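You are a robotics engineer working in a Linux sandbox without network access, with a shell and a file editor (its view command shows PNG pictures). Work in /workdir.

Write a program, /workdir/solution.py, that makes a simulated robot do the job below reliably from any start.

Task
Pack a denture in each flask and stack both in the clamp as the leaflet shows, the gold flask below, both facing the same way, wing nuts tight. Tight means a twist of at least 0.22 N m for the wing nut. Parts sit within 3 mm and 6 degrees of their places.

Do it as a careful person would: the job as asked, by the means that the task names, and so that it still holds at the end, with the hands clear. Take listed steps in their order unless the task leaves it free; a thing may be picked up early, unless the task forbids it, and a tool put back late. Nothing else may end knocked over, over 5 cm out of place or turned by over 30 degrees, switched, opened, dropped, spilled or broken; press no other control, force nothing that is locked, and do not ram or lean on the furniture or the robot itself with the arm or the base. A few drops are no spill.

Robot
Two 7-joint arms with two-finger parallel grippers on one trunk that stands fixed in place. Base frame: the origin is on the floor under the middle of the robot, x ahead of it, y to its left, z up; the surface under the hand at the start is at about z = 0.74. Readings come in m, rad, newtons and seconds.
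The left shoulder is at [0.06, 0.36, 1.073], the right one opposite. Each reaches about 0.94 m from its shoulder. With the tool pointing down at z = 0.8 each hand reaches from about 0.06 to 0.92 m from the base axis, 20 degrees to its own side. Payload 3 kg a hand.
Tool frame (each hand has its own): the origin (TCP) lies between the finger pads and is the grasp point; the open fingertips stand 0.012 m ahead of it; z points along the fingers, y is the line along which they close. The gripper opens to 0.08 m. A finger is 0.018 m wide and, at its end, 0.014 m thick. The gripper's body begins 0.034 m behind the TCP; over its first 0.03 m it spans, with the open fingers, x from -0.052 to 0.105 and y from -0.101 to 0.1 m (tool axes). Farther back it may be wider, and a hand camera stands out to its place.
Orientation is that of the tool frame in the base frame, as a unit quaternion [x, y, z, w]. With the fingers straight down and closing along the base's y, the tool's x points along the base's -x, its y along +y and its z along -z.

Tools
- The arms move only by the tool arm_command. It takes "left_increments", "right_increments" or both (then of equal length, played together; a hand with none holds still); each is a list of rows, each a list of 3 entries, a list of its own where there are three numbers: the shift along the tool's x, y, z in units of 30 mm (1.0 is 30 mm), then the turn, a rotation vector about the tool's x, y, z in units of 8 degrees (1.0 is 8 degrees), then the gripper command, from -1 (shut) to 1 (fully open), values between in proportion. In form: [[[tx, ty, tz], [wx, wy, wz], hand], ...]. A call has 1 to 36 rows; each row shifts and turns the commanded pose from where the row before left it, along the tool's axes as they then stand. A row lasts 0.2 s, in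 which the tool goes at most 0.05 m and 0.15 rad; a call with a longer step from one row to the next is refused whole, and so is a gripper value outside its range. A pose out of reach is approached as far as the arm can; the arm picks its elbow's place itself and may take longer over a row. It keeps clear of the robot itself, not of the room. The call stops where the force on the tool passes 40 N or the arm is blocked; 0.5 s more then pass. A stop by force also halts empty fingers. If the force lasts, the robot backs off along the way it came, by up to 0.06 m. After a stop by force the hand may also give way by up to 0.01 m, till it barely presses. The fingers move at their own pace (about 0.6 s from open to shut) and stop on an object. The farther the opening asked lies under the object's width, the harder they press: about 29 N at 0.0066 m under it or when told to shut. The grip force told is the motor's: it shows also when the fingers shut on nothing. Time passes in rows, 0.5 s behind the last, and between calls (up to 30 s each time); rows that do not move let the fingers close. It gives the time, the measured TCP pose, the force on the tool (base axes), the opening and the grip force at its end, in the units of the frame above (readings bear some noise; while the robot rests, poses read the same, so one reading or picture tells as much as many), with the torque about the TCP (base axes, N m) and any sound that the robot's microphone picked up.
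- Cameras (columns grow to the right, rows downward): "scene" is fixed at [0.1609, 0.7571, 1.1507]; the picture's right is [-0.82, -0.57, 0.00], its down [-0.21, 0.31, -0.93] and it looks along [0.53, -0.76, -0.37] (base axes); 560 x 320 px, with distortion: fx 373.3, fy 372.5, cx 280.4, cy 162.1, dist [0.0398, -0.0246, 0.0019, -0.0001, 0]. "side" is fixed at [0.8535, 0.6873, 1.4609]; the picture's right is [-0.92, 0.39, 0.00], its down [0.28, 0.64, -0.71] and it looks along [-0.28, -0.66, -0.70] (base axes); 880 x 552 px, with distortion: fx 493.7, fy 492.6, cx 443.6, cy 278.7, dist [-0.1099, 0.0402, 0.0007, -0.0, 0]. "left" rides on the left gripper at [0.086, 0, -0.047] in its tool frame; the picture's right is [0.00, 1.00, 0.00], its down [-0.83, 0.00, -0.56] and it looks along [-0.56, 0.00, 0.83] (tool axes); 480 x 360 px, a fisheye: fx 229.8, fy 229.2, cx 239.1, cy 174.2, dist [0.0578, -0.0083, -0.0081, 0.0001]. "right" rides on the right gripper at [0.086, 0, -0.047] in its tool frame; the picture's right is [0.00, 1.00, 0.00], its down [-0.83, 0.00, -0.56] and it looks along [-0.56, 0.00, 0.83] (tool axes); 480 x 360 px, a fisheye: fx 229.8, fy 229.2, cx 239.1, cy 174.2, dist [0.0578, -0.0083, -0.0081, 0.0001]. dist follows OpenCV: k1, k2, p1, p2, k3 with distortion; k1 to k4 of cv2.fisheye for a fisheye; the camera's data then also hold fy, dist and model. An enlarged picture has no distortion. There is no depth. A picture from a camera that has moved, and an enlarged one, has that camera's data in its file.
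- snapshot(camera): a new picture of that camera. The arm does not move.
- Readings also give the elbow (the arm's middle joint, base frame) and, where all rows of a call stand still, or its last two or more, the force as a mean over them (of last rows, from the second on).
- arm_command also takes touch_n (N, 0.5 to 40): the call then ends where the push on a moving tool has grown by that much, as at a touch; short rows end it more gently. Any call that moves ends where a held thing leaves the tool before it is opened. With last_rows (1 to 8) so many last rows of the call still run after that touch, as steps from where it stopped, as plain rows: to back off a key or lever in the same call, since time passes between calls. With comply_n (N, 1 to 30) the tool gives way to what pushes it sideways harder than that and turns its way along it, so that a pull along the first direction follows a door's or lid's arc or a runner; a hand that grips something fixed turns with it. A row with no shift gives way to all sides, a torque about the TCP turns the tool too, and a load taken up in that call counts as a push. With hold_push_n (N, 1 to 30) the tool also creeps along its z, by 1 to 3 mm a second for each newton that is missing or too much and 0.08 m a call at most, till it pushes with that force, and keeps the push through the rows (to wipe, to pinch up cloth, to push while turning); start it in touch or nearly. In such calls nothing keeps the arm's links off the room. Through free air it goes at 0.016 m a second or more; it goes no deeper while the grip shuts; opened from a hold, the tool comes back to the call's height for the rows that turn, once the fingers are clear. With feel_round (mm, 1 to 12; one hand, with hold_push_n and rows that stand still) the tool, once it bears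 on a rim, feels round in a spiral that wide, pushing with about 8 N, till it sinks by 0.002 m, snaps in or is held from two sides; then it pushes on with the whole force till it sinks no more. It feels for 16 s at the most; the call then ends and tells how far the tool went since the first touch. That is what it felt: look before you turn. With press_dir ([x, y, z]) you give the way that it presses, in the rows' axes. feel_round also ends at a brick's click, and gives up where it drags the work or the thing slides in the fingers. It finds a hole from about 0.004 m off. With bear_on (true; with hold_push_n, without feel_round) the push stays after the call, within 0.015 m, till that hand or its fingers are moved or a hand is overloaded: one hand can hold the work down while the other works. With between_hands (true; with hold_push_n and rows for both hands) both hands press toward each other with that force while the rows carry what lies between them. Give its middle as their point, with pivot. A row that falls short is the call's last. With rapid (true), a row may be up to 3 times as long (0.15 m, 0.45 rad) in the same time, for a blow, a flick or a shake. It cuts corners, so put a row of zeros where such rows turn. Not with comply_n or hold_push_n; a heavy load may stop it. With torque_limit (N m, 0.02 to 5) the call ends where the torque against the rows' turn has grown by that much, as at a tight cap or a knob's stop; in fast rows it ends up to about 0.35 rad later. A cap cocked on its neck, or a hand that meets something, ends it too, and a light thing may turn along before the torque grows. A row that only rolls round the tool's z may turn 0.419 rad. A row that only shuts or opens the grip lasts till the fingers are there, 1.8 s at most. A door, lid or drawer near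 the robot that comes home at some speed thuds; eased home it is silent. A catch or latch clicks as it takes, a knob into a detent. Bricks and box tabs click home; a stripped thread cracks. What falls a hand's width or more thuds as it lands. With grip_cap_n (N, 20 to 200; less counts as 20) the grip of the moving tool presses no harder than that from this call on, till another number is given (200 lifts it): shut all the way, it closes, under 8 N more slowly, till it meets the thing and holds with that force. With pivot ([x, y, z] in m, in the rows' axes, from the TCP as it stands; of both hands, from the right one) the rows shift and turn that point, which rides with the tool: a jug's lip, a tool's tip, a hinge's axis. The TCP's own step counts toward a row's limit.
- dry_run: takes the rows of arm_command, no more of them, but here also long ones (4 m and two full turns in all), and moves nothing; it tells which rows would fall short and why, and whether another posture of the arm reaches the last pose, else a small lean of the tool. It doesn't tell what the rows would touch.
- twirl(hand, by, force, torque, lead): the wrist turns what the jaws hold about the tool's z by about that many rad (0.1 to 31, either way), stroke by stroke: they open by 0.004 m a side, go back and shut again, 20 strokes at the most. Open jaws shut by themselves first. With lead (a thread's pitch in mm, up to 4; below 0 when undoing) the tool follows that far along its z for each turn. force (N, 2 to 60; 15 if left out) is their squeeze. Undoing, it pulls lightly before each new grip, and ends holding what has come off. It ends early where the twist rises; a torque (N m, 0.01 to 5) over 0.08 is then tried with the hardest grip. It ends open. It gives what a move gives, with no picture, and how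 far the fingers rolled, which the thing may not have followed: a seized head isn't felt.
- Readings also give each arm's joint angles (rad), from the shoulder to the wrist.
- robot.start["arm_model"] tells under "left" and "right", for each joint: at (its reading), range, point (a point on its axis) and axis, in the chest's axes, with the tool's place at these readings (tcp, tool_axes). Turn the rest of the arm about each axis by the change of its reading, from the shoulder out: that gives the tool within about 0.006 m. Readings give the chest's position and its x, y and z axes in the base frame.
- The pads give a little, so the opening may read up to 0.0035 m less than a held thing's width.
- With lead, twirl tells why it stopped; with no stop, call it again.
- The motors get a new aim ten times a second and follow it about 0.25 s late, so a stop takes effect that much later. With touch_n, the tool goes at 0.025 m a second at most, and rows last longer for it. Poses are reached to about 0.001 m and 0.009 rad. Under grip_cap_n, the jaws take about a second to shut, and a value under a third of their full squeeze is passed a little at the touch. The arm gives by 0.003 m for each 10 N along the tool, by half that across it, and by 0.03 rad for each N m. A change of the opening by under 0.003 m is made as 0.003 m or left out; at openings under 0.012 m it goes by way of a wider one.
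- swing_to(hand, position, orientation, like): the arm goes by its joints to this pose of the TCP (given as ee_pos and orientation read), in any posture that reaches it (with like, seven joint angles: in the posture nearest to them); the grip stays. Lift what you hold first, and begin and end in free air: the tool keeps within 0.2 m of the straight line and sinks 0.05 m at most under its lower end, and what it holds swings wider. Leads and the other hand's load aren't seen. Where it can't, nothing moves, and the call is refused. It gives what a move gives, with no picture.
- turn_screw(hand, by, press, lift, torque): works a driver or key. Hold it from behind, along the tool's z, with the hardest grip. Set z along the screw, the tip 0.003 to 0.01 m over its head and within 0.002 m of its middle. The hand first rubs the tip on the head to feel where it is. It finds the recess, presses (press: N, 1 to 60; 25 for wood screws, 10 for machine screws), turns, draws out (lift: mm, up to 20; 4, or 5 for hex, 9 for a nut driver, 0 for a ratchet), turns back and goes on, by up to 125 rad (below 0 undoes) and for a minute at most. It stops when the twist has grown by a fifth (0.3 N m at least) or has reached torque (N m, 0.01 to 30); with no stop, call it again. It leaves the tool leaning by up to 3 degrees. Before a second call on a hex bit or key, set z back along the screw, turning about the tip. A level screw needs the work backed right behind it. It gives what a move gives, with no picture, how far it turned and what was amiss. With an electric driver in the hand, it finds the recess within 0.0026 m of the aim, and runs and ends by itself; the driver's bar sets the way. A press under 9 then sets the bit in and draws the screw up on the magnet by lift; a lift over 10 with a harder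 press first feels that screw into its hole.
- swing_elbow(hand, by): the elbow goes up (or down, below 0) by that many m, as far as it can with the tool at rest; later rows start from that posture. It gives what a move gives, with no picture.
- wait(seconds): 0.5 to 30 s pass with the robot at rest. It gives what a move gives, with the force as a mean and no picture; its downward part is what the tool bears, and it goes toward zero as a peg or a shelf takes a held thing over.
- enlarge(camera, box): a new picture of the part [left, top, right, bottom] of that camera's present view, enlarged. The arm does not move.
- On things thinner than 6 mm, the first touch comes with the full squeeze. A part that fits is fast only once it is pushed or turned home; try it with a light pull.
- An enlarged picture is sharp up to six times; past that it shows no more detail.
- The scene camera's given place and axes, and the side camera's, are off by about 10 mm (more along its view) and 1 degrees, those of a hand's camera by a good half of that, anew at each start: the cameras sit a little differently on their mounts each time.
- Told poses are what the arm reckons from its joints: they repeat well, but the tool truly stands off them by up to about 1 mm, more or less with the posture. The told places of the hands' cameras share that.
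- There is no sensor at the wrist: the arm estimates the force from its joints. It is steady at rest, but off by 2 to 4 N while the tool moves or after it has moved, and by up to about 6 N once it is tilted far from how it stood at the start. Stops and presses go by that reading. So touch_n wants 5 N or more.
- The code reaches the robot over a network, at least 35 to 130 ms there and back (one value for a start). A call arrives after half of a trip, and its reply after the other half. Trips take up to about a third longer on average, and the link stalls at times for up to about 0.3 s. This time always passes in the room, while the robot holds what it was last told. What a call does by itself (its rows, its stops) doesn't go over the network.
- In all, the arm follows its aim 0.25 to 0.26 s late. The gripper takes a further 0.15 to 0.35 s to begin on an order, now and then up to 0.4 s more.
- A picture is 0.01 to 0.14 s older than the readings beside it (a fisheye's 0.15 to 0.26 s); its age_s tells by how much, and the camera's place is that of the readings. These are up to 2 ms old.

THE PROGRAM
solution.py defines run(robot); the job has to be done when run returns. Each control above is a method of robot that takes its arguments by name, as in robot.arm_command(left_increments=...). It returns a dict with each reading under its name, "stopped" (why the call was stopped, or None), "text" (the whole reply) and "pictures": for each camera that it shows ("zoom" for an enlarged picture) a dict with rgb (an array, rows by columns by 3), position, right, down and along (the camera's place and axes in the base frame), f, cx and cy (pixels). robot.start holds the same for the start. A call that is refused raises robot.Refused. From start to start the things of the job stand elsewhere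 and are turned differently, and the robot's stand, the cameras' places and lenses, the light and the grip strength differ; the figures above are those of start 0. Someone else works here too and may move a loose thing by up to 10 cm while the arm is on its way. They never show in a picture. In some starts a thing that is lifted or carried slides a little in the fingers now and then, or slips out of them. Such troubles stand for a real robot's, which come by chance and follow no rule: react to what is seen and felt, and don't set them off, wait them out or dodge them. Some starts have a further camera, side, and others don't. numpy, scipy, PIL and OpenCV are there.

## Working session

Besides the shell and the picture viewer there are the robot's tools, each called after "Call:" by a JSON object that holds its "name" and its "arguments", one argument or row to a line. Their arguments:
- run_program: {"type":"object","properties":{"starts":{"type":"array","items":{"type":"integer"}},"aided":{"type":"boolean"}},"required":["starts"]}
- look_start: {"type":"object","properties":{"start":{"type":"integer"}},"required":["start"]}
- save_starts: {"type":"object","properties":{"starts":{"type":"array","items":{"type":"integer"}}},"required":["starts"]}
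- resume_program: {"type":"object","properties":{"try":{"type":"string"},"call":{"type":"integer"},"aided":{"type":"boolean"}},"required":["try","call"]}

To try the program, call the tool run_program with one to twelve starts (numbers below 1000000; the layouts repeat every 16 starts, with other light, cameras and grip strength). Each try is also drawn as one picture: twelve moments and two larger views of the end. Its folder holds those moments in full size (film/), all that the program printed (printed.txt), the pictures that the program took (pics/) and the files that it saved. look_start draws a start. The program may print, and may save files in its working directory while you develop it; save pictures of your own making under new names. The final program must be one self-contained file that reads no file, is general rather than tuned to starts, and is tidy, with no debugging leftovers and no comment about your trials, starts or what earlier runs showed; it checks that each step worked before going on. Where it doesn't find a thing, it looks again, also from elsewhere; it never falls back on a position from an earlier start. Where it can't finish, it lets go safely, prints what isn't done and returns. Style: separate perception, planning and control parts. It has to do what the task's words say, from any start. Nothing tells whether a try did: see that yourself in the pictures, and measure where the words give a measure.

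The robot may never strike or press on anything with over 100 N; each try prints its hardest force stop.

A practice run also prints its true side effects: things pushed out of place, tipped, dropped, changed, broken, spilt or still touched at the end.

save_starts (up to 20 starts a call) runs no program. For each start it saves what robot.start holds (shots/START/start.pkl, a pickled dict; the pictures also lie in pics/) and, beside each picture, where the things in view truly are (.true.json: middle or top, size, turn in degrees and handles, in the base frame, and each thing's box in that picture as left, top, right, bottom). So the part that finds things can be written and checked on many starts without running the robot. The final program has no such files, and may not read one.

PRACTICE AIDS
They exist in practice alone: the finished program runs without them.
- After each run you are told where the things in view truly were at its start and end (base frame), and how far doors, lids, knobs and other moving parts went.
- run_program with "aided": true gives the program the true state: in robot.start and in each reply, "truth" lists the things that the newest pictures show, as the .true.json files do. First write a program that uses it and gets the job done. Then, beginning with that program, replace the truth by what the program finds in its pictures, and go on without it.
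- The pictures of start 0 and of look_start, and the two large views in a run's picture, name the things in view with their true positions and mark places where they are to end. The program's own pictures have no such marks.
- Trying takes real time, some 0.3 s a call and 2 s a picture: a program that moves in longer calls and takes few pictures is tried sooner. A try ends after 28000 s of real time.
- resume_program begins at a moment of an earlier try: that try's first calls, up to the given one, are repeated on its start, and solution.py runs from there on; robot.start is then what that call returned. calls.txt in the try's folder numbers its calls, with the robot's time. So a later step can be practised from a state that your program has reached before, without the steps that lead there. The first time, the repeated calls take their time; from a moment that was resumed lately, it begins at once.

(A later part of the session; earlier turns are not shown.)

```bash
cd /workdir && wc -l src/* && cat src/00_head.py src/10_mesh.py src/15_shapes.py
```

```text
    98 src/00_head.py
    88 src/10_mesh.py
   133 src/15_shapes.py
   264 src/20_vision.py
    27 src/22_camera.py
   250 src/24_survey.py
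    31 src/26_stereo.py
    96 src/28_scene.py
   480 src/30_plan.py
   233 src/40_arm.py
   477 src/50_job.py
  2177 total
"""Pack two denture flasks, stack them in the clamp and tighten the wing nuts.

Sections: geometry, shapes, perception, planning, control, and the job itself.
Poses are 4 x 4 matrices in metres; shapes are drawn in millimetres.
"""

import itertools
from collections import Counter
from contextlib import suppress
from dataclasses import dataclass, replace
from functools import cache, cached_property

import cv2
import numpy as np
from scipy.ndimage import map_coordinates
from scipy.optimize import least_squares
from scipy.spatial import cKDTree
from scipy.spatial.transform import Rotation

MM = 0.001
DEG = np.pi / 180
TABLE_Z = 0.74
SIDES = ("left", "right")


# =============================================================================
# Geometry
# =============================================================================

def shift(x=0.0, y=0.0, z=0.0):
    pose = np.eye(4)
    pose[:3, 3] = x, y, z
    return pose


def turn(x=0.0, y=0.0, z=0.0):
    """The pose that turns by the rotation vector (x, y, z)."""
    pose = np.eye(4)
    pose[:3, :3] = cv2.Rodrigues(np.array([x, y, z], float))[0]
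    return pose


def pose_of(rotation, position):
    pose = shift(*position)
    pose[:3, :3] = rotation
    return pose


def inverse(pose):
    return pose_of(pose[:3, :3].T, -pose[:3, :3].T @ pose[:3, 3])


def apply(pose, points):
    return np.asarray(points) @ pose[:3, :3].T + pose[:3, 3]


def unit(vectors):
    return vectors / (np.linalg.norm(vectors, axis=-1, keepdims=True) + 1e-15)


def wrap(angle, period=2 * np.pi):
    return (angle + period / 2) % period - period / 2


def yaw_of(pose):
    return np.arctan2(pose[1, 0] - pose[0, 1], pose[0, 0] + pose[1, 1])


def tilt_of(pose):
    return np.arccos(np.clip(pose[2, 2], -1, 1))


def turn_between(first, second):
    """The rotation vector, in outer axes, that takes one pose to another."""
    return Rotation.from_matrix(second[:3, :3] @ first[:3, :3].T).as_rotvec()


def distance(first, second):
    return np.linalg.norm(first[:3, 3] - second[:3, 3])


def nudged(pose, move=(0, 0, 0), spin=(0, 0, 0)):
    """A pose moved, and turned about its own origin, both in outer axes."""
    return pose_of(turn(*spin)[:3, :3] @ pose[:3, :3], pose[:3, 3] + move)


def raised(pose, height):
    return nudged(pose, (0, 0, height))


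def at_least(pose, z):
    return raised(pose, max(z - pose[2, 3], 0))


def levelled(pose, z):
    return shift(*pose[:2, 3], z) @ turn(z=yaw_of(pose))


# =============================================================================
# Shapes
# =============================================================================

def mirrored(half):
    """An anticlockwise outline from its half with positive x, listed by growing y."""
    half = np.array(half, float)
    return np.vstack([half, half[::-1] * [-1, 1]])


def clipped_box(length, width, corner):
    x, y = length / 2, width / 2
    return mirrored([(x - corner, -y), (x, corner - y), (x, y - corner), (x - corner, y)])


def circle(radius, x=0.0, y=0.0, count=24):
    angles = np.arange(count) * 2 * np.pi / count
    radius *= 1 + (np.pi / count) ** 2 / 3
    return np.stack([x + radius * np.cos(angles), y + radius * np.sin(angles)], 1)


def inset(outline, amount):
    """An outline with each side moved inward by the amount."""
    after = unit(np.roll(outline, -1, 0) - outline) @ [[0, 1], [-1, 0]]
    before = np.roll(after, 1, 0)
    return outline + amount * (after + before) / (1 + (after * before).sum(1, keepdims=True))


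def skin(rings, caps=(True, True)):
    """The faces that join rings of corners, each ring to the next."""
    faces = [np.array([low[i - 1], low[i], high[i], high[i - 1]])
             for low, high in zip(rings, rings[1:]) for i in range(len(low))]
    return faces + [rings[0][::-1]] * caps[0] + [rings[-1]] * caps[1]


def loft(outline, profile, caps=(True, True)):
    """The faces swept by an outline along a profile of (inset, height) pairs."""
    return skin([np.c_[inset(outline, amount), np.full(len(outline), z)] for amount, z in profile], caps)


class Mesh:
    """A faceted body: triangles that hide things, and edges that show in pictures. Screens only hide."""

    def __init__(self, faces, screens=()):
        faces = [np.asarray(face) * MM for face in faces]
        self.triangles = np.array([face[[0, i, i + 1]] for face in faces for i in range(1, len(face) - 1)]
                                  + list(screens))
        edges = {}
        for face in faces:
            following = np.roll(face, -1, 0)
            normal = unit(np.cross(face, following).sum(0))
            for ends in zip(face, following):
                key = frozenset(tuple(np.round(end, 7)) for end in ends)
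                edges.setdefault(key, [ends]).append(normal)
        self.ends = np.array([edge[0] for edge in edges.values()])
        self.normals = np.array([(edge[1], edge[-1]) for edge in edges.values()])
        self.bend = np.array([np.arccos(np.clip(edge[1] @ edge[2], -1, 1)) if len(edge) > 2 else np.pi / 2
                              for edge in edges.values()])
        corners = self.ends.reshape(-1, 3)
        self.corners = np.unique(np.round(corners, 5), axis=0)
        self.middle = (corners.min(0) + corners.max(0)) / 2
        self.radius = np.linalg.norm(corners - self.middle, axis=1).max()

    @cached_property
    def surface(self):
        """Points that cover the body, about 3 mm apart."""
        points = []
        for triangle in self.triangles:
            count = int(np.ptp(triangle, axis=0).max() / (2.5 * MM)) + 1
            shares = np.array([(i, j, count - i - j) for i in range(count + 1) for j in range(count + 1 - i)])
            points.append(shares @ triangle / count)
        points = np.vstack([self.corners] + points)
        return points[np.unique(np.round(points / (3 * MM)), axis=0, return_index=True)[1]]

    def edge_points(self, eye, spacing):
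        """Points on the edges that face the eye: place, direction, and whether on a contour."""
        facing = np.einsum("ekj,ej->ek", self.normals, eye - self.ends.mean(1)) > 0
        contour = facing[:, 0] != facing[:, 1]
        shown = contour | (facing.any(1) & (self.bend > 25 * DEG))
        starts, spans = self.ends[shown, 0], self.ends[shown, 1] - self.ends[shown, 0]
        lengths = np.linalg.norm(spans, axis=1)
        reach = np.cumsum(lengths)
        along = np.arange(spacing / 2, reach[-1], spacing)
        edge = np.searchsorted(reach, along)
        share = 1 - (reach[edge] - along) / lengths[edge]
        return starts[edge] + spans[edge] * share[:, None], unit(spans)[edge], contour[shown][edge]


def finger_faces(gap):
    """Both fingers in the tool frame."""
    def section(half_width, inner, outer, z):
        return np.array([(half_width, inner, z), (half_width, outer, z), (-half_width, outer, z),
                         (-half_width, inner, z)]) + (0, gap / MM / 2, 0)
    pad = [section(8.94, 0.5, 9.42, -6.3), section(8.94, 0.5, 9.42, 9.3)]
    plate = [section(8.94, 9.44, 14.35, -6.3), section(8.94, 9.44, 14.25, 9.3)]
    shank = [section(10.3, 17.6, 25.35, -37), section(10.3, 17.6, 25.35, -23), section(8.94, 8.1, 15.6, -6.31)]
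    root = [section(10.3, 11.6, 17.58, -37), section(10.3, 11.6, 17.58, -24.4), section(10.3, 13.1, 15.7, -23)]
    faces = skin(pad) + skin(plate) + skin(shank) + skin(root)
    return faces + [face * (-1, -1, 1) for face in faces]


FLASK_OUTLINE = mirrored([(11, -42), (29, -35), (41, -21), (46, -4), (46, 32), (36, 42)])
RIDGE_OUTLINE = mirrored([(8, -22), (19, -13), (25, 0), (26, 19), (21, 24)])
GUM_OUTLINE = inset(RIDGE_OUTLINE, -2.8)
SLOT_OUTLINE = mirrored([(7, -8), (13.7, -8), (17, -4.7), (17, 0), (17, 4.7), (13.7, 8)])
POST_X = 62.0
POST_HEIGHT = 205.5


def boss_faces(foot, top):
    return loft(clipped_box(32.8, 14.8, 3), [(0, foot), (0, top - 1.4), (1.4, top)], (False, True))


def ring_faces(profile):
    """A closed profile of (radius, height) pairs, turned about the z axis."""
    return skin([np.c_[circle(radius), np.full(24, z)] for radius, z in profile + profile[:1]], (False, False))


def clamp_faces():
    faces = loft(clipped_box(164, 103.6, 14), [(0, 0), (0, 13), (1, 14)]) + boss_faces(14, 21.6)
    for x in (-POST_X, POST_X):
        profile = [(-4, 14), (-4, 18.4), (0, 18.4), (0, POST_HEIGHT - 1), (1, POST_HEIGHT)]
        faces += loft(circle(3.95, x, 0, 16), profile, (False, True))
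    return faces


def board_faces():
    faces = loft(clipped_box(164, 76, 4), [(0, 0), (0, 9.8)])
    for (x, y), side in itertools.product([(42, -20), (22, 20), (66, 20)], (-1, 1)):
        faces += loft(circle(3.1, side * x, y, 16), [(0, 9.8), (0, 17.3)], (False, True))
    return faces


def bottom_faces():
    wall = [(0, 0), (0, 26.4), (0.6, 27), (3, 27), (3, 32.2), (4, 33.2), (5.3, 33.2), (6.2, 32.3), (8.2, 13)]
    sole = skin([np.c_[outline, np.zeros(12)] for outline in (SLOT_OUTLINE, FLASK_OUTLINE)], (False, False))
    return (sole + loft(FLASK_OUTLINE, wall, (False, False))
            + loft(circle(20.4), [(-1, 13), (0, 12), (0, 8.7)], (False, False))
            + loft(SLOT_OUTLINE, [(0, 8.7), (0, 0)], (False, False)))


def top_faces():
    wall = [(6.6, 6.3), (2.2, 6.3), (2.2, 0), (0, 0), (0, 35.5), (0.5, 36), (5.6, 36), (6.6, 35), (6.6, 28)]
    return loft(FLASK_OUTLINE, wall, (False, True)) + hollow_faces(inset(GUM_OUTLINE, -2.1), 6)


def hollow_faces(outline, z=-0.05):
    """The mouth of a hollow in an underside."""
    return [np.c_[outline, np.full(len(outline), z)][::-1]]


def bar_faces():
    faces = loft(clipped_box(159.7, 39.7, 9), [(0, 0), (0, 11.6)]) + hollow_faces(SLOT_OUTLINE)
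    for x in (-POST_X, POST_X):
        faces += loft(circle(4.8, x), [(0, 11.61), (0, 0)], (False, False))
    return faces


def nut_faces():
    x, z = np.array([(8.3, 2.6), (14.9, 5.3), (18.1, 16.7), (16.8, 19), (11.4, 19.9), (7.1, 12)]).T
    wing = skin([np.c_[x, np.full(6, y), z] for y in (1.85, -1.85)])
    return ring_faces([(4.3, 0), (9, 0), (7.4, 12), (4.3, 12)]) + wing + [face * (-1, -1, 1) for face in wing]


@dataclass(eq=False)
class Kind:
    """A sort of part. Its frame stands on its foot, with y toward a flask's flat side."""
    name: str
    faces: list
    level: float            # height of the face that shows best from above, mm
    period: float           # turn after which it looks the same; 0 if round
    swatch: tuple           # radius and height at which its colour shows, mm
    colours: tuple          # one entry for each piece of this kind
    screens: tuple = ()     # triangles round parts whose edges aren't drawn

    @cached_property
    def mesh(self):
        return Mesh(self.faces, self.screens)

    @property
    def height(self):
        return self.mesh.corners[:, 2].max()

    @property
    def small(self):
        return self in (SPRING, WASHER, NUT)

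    @property
    def two_coloured(self):
        return len(set(self.colours)) > 1

    def foot(self, pose):
        """The height of a part's lowest point."""
        return apply(pose, self.mesh.corners)[:, 2].min()

    def yaws(self, step):
        return np.arange(0, self.period - 1e-6, step) if self.period else [0.0]


CLAMP = Kind("clamp", clamp_faces(), 13.5, np.pi, (35, 14), ("any",))
BOARD = Kind("peg board", board_faces(), 9.8, 2 * np.pi, (15, 10), ("any",))
BOTTOM = Kind("flask bottom", bottom_faces(), 33, 2 * np.pi, (27, 13), ("gold", "silver"))
TOP = Kind("flask top", top_faces(), 36, 2 * np.pi, (41, 36), ("gold", "silver"))
LID = Kind("flask lid", loft(FLASK_OUTLINE, [(8, 0), (7, 1), (7, 6.8), (0, 6.8), (0, 10.6), (1, 11.6)])
           + boss_faces(11.6, 19.3), 11, 2 * np.pi, (30, 11.6), ("gold", "silver"))
DISC = Kind("knock-out disc", loft(circle(20, count=32), [(0.45, 0.55), (0, 4)])
            + loft(circle(6), [(0, 4), (0, 12.3), (1, 13.3)], (False, True)), 4, 0, (15, 4), ("gold", "gold"))
MOULD = Kind("plaster mould", loft(FLASK_OUTLINE, [(9.4, 0), (8.4, 1), (7, 19)]) + hollow_faces(circle(7))
             + loft(RIDGE_OUTLINE, [(0, 19), (0.7, 25.9), (1.1, 26.3)], (False, True)),
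             19, 2 * np.pi, (12, 26), ("gold", "gold"))
DENTURE = Kind("denture", loft(GUM_OUTLINE, [(0, 0), (0.8, 9)]) + hollow_faces(inset(RIDGE_OUTLINE, -0.4)),
               9, 2 * np.pi, (8, 10), ("red", "red"), Mesh(loft(GUM_OUTLINE, [(4, 9.1), (6, 16)])).triangles)
BAR = Kind("pressure bar", bar_faces(), 11.6, np.pi, (12, 12), ("any",))
SPRING = Kind("spring", ring_faces([(5.2, 0), (8.95, 0), (8.95, 22), (5.2, 22)]), 22, 0, (7, 15), ("red", "red"))
WASHER = Kind("washer", ring_faces([(5.1, 0), (11.3, 0), (11.95, 0.65), (11.95, 6.35), (11.3, 7), (5.1, 7)]),
              7, 0, (8.5, 7), ("silver", "silver"))
NUT = Kind("wing nut", nut_faces(), 12, np.pi, (6, 9), ("gold", "gold"))
POST = Kind("post", loft(circle(3.95), [(0, -45), (0, -1), (1, 0)], (False, True)), 0, 0, (2, 0), ("silver", "silver"))
KINDS = (BOARD, BOTTOM, TOP, LID, MOULD, DENTURE, BAR, DISC, SPRING, NUT, WASHER)
```

```bash
cd /workdir && cat src/20_vision.py src/22_camera.py
```

```text
# =============================================================================
# Perception
# =============================================================================

EDGE_BINS = 12


def direction_bins(normals):
    return np.round(np.arctan2(normals[..., 1], normals[..., 0]) / np.pi * EDGE_BINS).astype(int) % EDGE_BINS


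def nearness_maps(places, normals, size, reach):
    """For each edge direction, a map that falls from 1 on such an edge to 0 at the reach."""
    columns, rows = np.round(places).astype(int).T
    inside = (columns >= 0) & (columns < size[1]) & (rows >= 0) & (rows < size[0])
    angles = np.arctan2(normals[:, 1], normals[:, 0])
    maps = np.empty((EDGE_BINS, *size), np.float32)
    for index in range(EDGE_BINS):
        alike = inside & (abs(wrap(angles - index * np.pi / EDGE_BINS, np.pi)) < np.pi / EDGE_BINS)
        blank = np.ones(size, np.uint8)
        blank[rows[alike], columns[alike]] = 0
        maps[index] = 1 - np.minimum(cv2.distanceTransform(blank, cv2.DIST_L2, 3) / reach, 1) ** 2
    return maps


def edge_keys(places, normals, scale):
    """Edge points as vectors whose distance weighs both place and direction."""
    x, y = normals.T
    return np.c_[places, scale * (x * x - y * y), scale * 2 * x * y]


def hidden(points, triangles):
    """Which points, seen from the origin, lie behind one of the triangles."""
    a, b, c = triangles.transpose(1, 0, 2)
    sides = np.stack([np.cross(b, c), np.cross(c, a), np.cross(a, b)])
    volumes = (sides[0] * a).sum(1)
    solid = abs(volumes) > 1e-12
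    shares = (sides[:, solid] / volumes[solid, None]).astype(np.float32) @ points.T.astype(np.float32)
    behind = shares.sum(0) > 1 + 0.3 * MM / np.linalg.norm(points, axis=1)
    return ((shares.min(0) > 0) & behind).any(0)


class Picture:
    """A pinhole picture, its camera's pose, and the triangles known to block its view."""

    def __init__(self, rgb, focal, centre, pose, blockers=None):
        self.rgb, self.focal, self.centre, self.pose = rgb, focal, np.array(centre), pose
        self.blockers = np.zeros((0, 3, 3)) if blockers is None else blockers
        self.size = rgb.shape[:2]

    @property
    def eye(self):
        return self.pose[:3, 3]

    def variant(self, blockers=(), frame=np.eye(4)):
        """The same picture with more blockers, told in another frame."""
        other = Picture(self.rgb, self.focal, self.centre, inverse(frame) @ self.pose,
                        apply(inverse(frame), np.concatenate([self.blockers, *blockers])))
        other.edges = self.edges
        return other

    def project(self, points):
        local = apply(inverse(self.pose), points)
        return self.focal * local[..., :2] / np.maximum(local[..., 2:], 1e-3) + self.centre

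    def project_edges(self, points, directions):
        pixels = self.project(points)
        return pixels, unit(self.project(points + 0.1 * MM * directions) - pixels) @ [[0, 1], [-1, 0]]

    def rays(self, pixels):
        return np.c_[(pixels - self.centre) / self.focal, np.ones(len(pixels))] @ self.pose[:3, :3].T

    def on_level(self, pixels, z):
        rays = self.rays(pixels)
        return self.eye + rays * ((z - self.eye[2]) / np.minimum(rays[:, 2:], -1e-3))

    def contains(self, pixels, border=3):
        return ((pixels > border) & (pixels < np.array(self.size[::-1]) - 1 - border)).all(-1)

    def scale_at(self, point):
        """Pixels per metre at a point."""
        return self.focal / max(apply(inverse(self.pose), point)[2], 0.01)

    @cached_property
    def edges(self):
        """Sub-pixel edge points: places, normals and weights."""
        image = cv2.GaussianBlur(np.sqrt(self.rgb.astype(np.float32) + 80), (0, 0), 0.9)
        grey = image.mean(2, keepdims=True)
        image = np.dstack([grey, cv2.GaussianBlur(image - grey, (0, 0), 0.8) * 0.7])
        gx, gy = cv2.Scharr(image, -1, 1, 0) / 32, cv2.Scharr(image, -1, 0, 1) / 32
        xx, yy, xy = (gx * gx).sum(2), (gy * gy).sum(2), (gx * gy).sum(2)
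        strength = np.sqrt(np.hypot(xx - yy, 2 * xy))
        floor = max(3.0 * np.quantile(strength, 0.4), 0.025)
        strongest = cv2.dilate(strength, np.ones((9, 9), np.uint8))
        rows, columns = np.nonzero(strength > np.maximum(floor, 0.18 * strongest))
        slant, level = (cv2.GaussianBlur(part, (0, 0), 0.8)[rows, columns] for part in (2 * xy, xx - yy))
        angles = np.arctan2(slant, level) / 2
        normals = np.stack([np.cos(angles), np.sin(angles)], 1).astype(float)
        places = np.stack([columns, rows], 1).astype(float)
        here = strength[rows, columns]
        before, after = (map_coordinates(strength, (places + step * normals).T[::-1], order=1) for step in (-1, 1))
        ridge = (here > before) & (here >= after) & (2 * here - before - after > 0.1 * here) & self.contains(places)
        offset = (after - before)[ridge] / (2 * (2 * here - before - after)[ridge])
        weights = np.clip(here[ridge] / floor - 0.7, 0, 2) / 2 * np.sqrt(here / strongest[rows, columns])[ridge]
        return places[ridge] + offset[:, None] * normals[ridge], normals[ridge], weights

    @cached_property
    def edge_tree(self):
        return cKDTree(edge_keys(*self.edges[:2], 2.5))

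    @cached_property
    def edge_maps(self):
        """Nearness to edges, at half size."""
        return nearness_maps(self.edges[0] / 2, self.edges[1], (self.size[0] // 2, self.size[1] // 2), 2.5)

    def visible(self, points, triangles):
        """Which points lie in the picture and behind neither the triangles nor the blockers."""
        to_camera = inverse(self.pose)
        shown = self.contains(self.project(points))
        if shown.any():
            triangles = np.concatenate([triangles, self.blockers])
            pixels, corners = self.project(points[shown]), self.project(triangles)
            near = ((corners.max(1) >= pixels.min(0)) & (corners.min(1) <= pixels.max(0))).all(1)
            shown[shown] = ~hidden(apply(to_camera, points[shown]), apply(to_camera, triangles[near]))
        return shown

    def visible_edges(self, mesh, pose, spacing=3.0):
        """The edge points of a mesh, in its own frame, that this picture can show."""
        step = min(spacing / self.scale_at(apply(pose, mesh.middle)), mesh.radius / 8)
        points, directions, contour = mesh.edge_points(apply(inverse(pose), self.eye), step)
        shown = self.visible(apply(pose, points), apply(pose, mesh.triangles))
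        return points[shown], directions[shown], contour[shown]


@dataclass
class Fit:
    """A pose and the share of the mesh's visible edges that the pictures confirm there."""
    pose: np.ndarray
    score: float


def edge_equations(picture, outline, pose, reach):
    """Linearised distances from picture edges to the nearest model edges: matrix, gaps, weights."""
    points, directions = apply(pose, outline[0]), outline[1] @ pose[:3, :3].T
    if len(points) < 5:
        return np.zeros((0, 6)), np.zeros(0), np.zeros(0)
    pixels, normals = picture.project_edges(points, directions)
    places, seen_normals, weights = picture.edges
    near = ((places > pixels.min(0) - reach) & (places < pixels.max(0) + reach)).all(1)
    tree = cKDTree(edge_keys(pixels, normals, reach + 2))
    apart, nearest = tree.query(edge_keys(places[near], seen_normals[near], reach + 2),
                                distance_upper_bound=np.hypot(reach, 2.0))
    found = np.isfinite(apart)
    nearest = nearest[found]
    points, pixels, normals = points[nearest], pixels[nearest], normals[nearest]
    gaps = ((places[near][found] - pixels) * normals).sum(1)
    depths = (points - picture.eye) @ picture.pose[:3, 2]
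    slopes = np.c_[normals * picture.focal, -(normals * (pixels - picture.centre)).sum(1)] / depths[:, None]
    slopes = slopes @ picture.pose[:3, :3].T
    matrix = np.c_[slopes, np.cross(points - pose[:3, 3], slopes)]
    return matrix, gaps, weights[near][found] * np.maximum(1 - (gaps / reach) ** 2, 0) ** 2


def edge_score(pictures, outlines, pose):
    confirmed, total = 0.0, 5.0
    for picture, (points, directions, contour) in zip(pictures, outlines):
        if len(points):
            pixels, normals = picture.project_edges(apply(pose, points), directions @ pose[:3, :3].T)
            apart = picture.edge_tree.query(edge_keys(pixels, normals, 2.5), distance_upper_bound=3.0)[0]
            weights = np.where(contour, 1.0, 0.4)
            confirmed += weights @ np.clip((2.6 - apart) / 1.2, 0, 1)
            total += weights.sum()
    return confirmed / total


def refine(views, pose, doubt, prior=None, reaches=(6, 4, 3, 2), pivot=(0, 0, 0)):
    """Settle a body on the edges in (picture, mesh) views.

    Doubt is the prior's spread: three shifts of the body's pivot, and three turns.
    """
    prior = pose if prior is None else prior
    pictures, radius = [picture for picture, _ in views], views[0][1].radius
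    stiffness = np.diag(1 / np.asarray(doubt, float) ** 2)
    outlines, outlined_at = None, None
    for reach in reaches:
        if outlines is None or np.linalg.norm(turn_between(outlined_at, pose)) > 2 * DEG \
                or distance(outlined_at, pose) > 1 * MM:
            outlines, outlined_at = [picture.visible_edges(mesh, pose) for picture, mesh in views], pose
        for _ in range(5):
            lever = np.eye(6)
            lever[:3, 3:] = np.cross(pose[:3, :3] @ pivot, np.eye(3))
            normal = lever.T @ stiffness @ lever
            pull = lever.T @ stiffness @ np.r_[apply(prior, pivot) - apply(pose, pivot), turn_between(pose, prior)]
            for picture, outline in zip(pictures, outlines):
                matrix, gaps, weights = edge_equations(picture, outline, pose, reach)
                normal += 0.1 * (matrix.T * weights) @ matrix
                pull += 0.1 * (matrix.T * weights) @ gaps
            step = np.linalg.solve(normal, pull)
            pose = nudged(pose, step[:3], step[3:])
            if np.linalg.norm(step[:3]) + radius * np.linalg.norm(step[3:]) < 0.02 * MM:
                break
    return Fit(pose, edge_score(pictures, outlines, pose))


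def edge_votes(picture, mesh, pose, moves):
    """How much of a mesh's outline falls on edges after each of the moves, and how much outline there is."""
    points, directions, contour = picture.visible_edges(mesh, pose, spacing=8.0)
    if len(points) < 8:
        return np.zeros(len(moves)), 0.0
    pixels, normals = picture.project_edges(apply(pose, points), directions @ pose[:3, :3].T)
    middle = apply(pose, points.mean(0))
    offsets = np.round((picture.project(middle + moves) - picture.project(middle)) / 2).astype(int)
    reach = min(abs(offsets).max(), 160)
    height, width = picture.edge_maps.shape[1:]
    votes = np.zeros((2 * reach + 1, 2 * reach + 1), np.float32)
    weights = np.where(contour, 1.0, 0.4).astype(np.float32)
    for (left, top), index, weight in zip(np.round(pixels / 2).astype(int) - reach, direction_bins(normals), weights):
        patch = picture.edge_maps[index, max(top, 0):top + len(votes), max(left, 0):left + len(votes)]
        votes[max(-top, 0):height - top, max(-left, 0):width - left] += weight * patch
    columns, rows = np.clip(offsets + reach, 0, 2 * reach).T
    return votes[rows, columns], weights.sum()


def grid_moves(span, step, axes=np.eye(3)):
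    """Moves that fill a box of the given half sides along the axes (rows)."""
    counts = np.round(np.array(span) / step).astype(int)
    return np.mgrid[tuple(slice(-n, n + 1) for n in counts)].reshape(len(counts), -1).T * step @ axes


def slide(views, pose, moves):
    """The move after which a body matches the (picture, mesh) views best."""
    votes, totals = zip(*(edge_votes(picture, mesh, pose, moves) for picture, mesh in views))
    shares = sum(votes) / (sum(totals) + 3) - 2 * np.linalg.norm(moves, axis=1)
    return Fit(nudged(pose, moves[shares.argmax()]), shares.max())


def locate(mesh, pictures, guesses, span, doubt, tries=3, pivot=None):
    """The best fit of a mesh within the span (half sides of a box) of any of the guessed poses.

    With a pivot, the doubt is reckoned from the guess rather than from where the search ends.
    """
    views = [(picture, mesh) for picture in pictures]
    scale = max(picture.scale_at(guesses[0][:3, 3]) for picture in pictures)
    moves = grid_moves(span, max(2.5 / scale, max(span) / 50))
    rough = sorted(((slide(views, guess, moves), guess) for guess in guesses), key=lambda pair: -pair[0].score)
    reaches = (12, 8, 6, 4, 3, 2)[0 if scale * mesh.radius > 150 else 2 if scale * mesh.radius > 40 else 4:]
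    fits = [refine(views, fit.pose, doubt, None, reaches) if pivot is None
            else refine(views, fit.pose, doubt, guess, reaches, pivot) for fit, guess in rough[:tries]]
    return max(fits, key=lambda fit: fit.score)


def polish(mesh, pictures, pose):
    """Fit each picture by itself, keeping the attitude: the cameras' places are known to a millimetre only."""
    fits = [refine([(picture, mesh)], pose, [0.5 * MM] * 3 + [0.02 * DEG] * 3, None, (8, 5, 3, 2)) for picture in pictures]
    weights = [len(picture.visible_edges(mesh, pose)[0]) + 0.1 for picture in pictures]
    return Fit(pose_of(pose[:3, :3], np.average([fit.pose[:3, 3] for fit in fits], 0, weights)),
               np.average([fit.score for fit in fits], 0, weights))


def plainest(fits, margin=0.05):
    """The best of fits that assume more and more; each has to beat those before it by the margin."""
    return max(enumerate(fits), key=lambda entry: entry[1].score - margin * entry[0])[1]


NOMINAL_MOUNT = shift(0.0858, 0, -0.0474) @ turn(-26.81 * DEG, -26.81 * DEG, 87.08 * DEG)
FINGER_FRAME = shift(-0.45 * MM, 0.1 * MM) @ turn(y=-0.11 * DEG)
PALM = Mesh(loft(clipped_box(40, 200, 1), [(0, -70), (0, -34)]))


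def calibrate_mount(shots):
    """Where a hand's camera sits on the tool, from (picture, finger gap) pairs posed on the nominal mount."""
    views = []
    for picture, gap in shots:
        soft_pads = [face + (0, side * (gap / MM / 2 + 0.6), 0) for side in (-1, 1)
                     for face in loft(clipped_box(19, 3.2, 0.1), [(0, -7), (0, 11)])]
        views.append((picture, Mesh(finger_faces(gap), np.concatenate([Mesh(soft_pads).triangles, PALM.triangles]))))
    along = unit(NOMINAL_MOUNT[:3, 3])
    across = np.cross(along, (0, 1, 0))
    moves = grid_moves((6 * MM, 18 * MM), 0.25 * MM, np.array([across, (0, 1, 0)]))
    guesses = [shift(*(along * depth + across * aside) * MM) for depth in np.arange(-27, 28, 1.5) for aside in range(-16, 17, 8)]
    doubt = [6 * MM] * 3 + [0.7 * DEG] * 3
    best = Fit(np.eye(4), 0.0)
    for chosen in [views[:2], views[2:]] + [[view] for view in views]:
        rough = sorted((slide(chosen, guess, moves) for guess in guesses), key=lambda fit: -fit.score)
        best = max([best] + [refine(views, fit.pose, doubt, np.eye(4), (20, 12, 8, 5, 3, 2)) for fit in rough[:4]],
                   key=lambda fit: fit.score)
        if best.score > 0.75:
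            break
    return Fit(FINGER_FRAME @ inverse(best.pose) @ NOMINAL_MOUNT, best.score)
```

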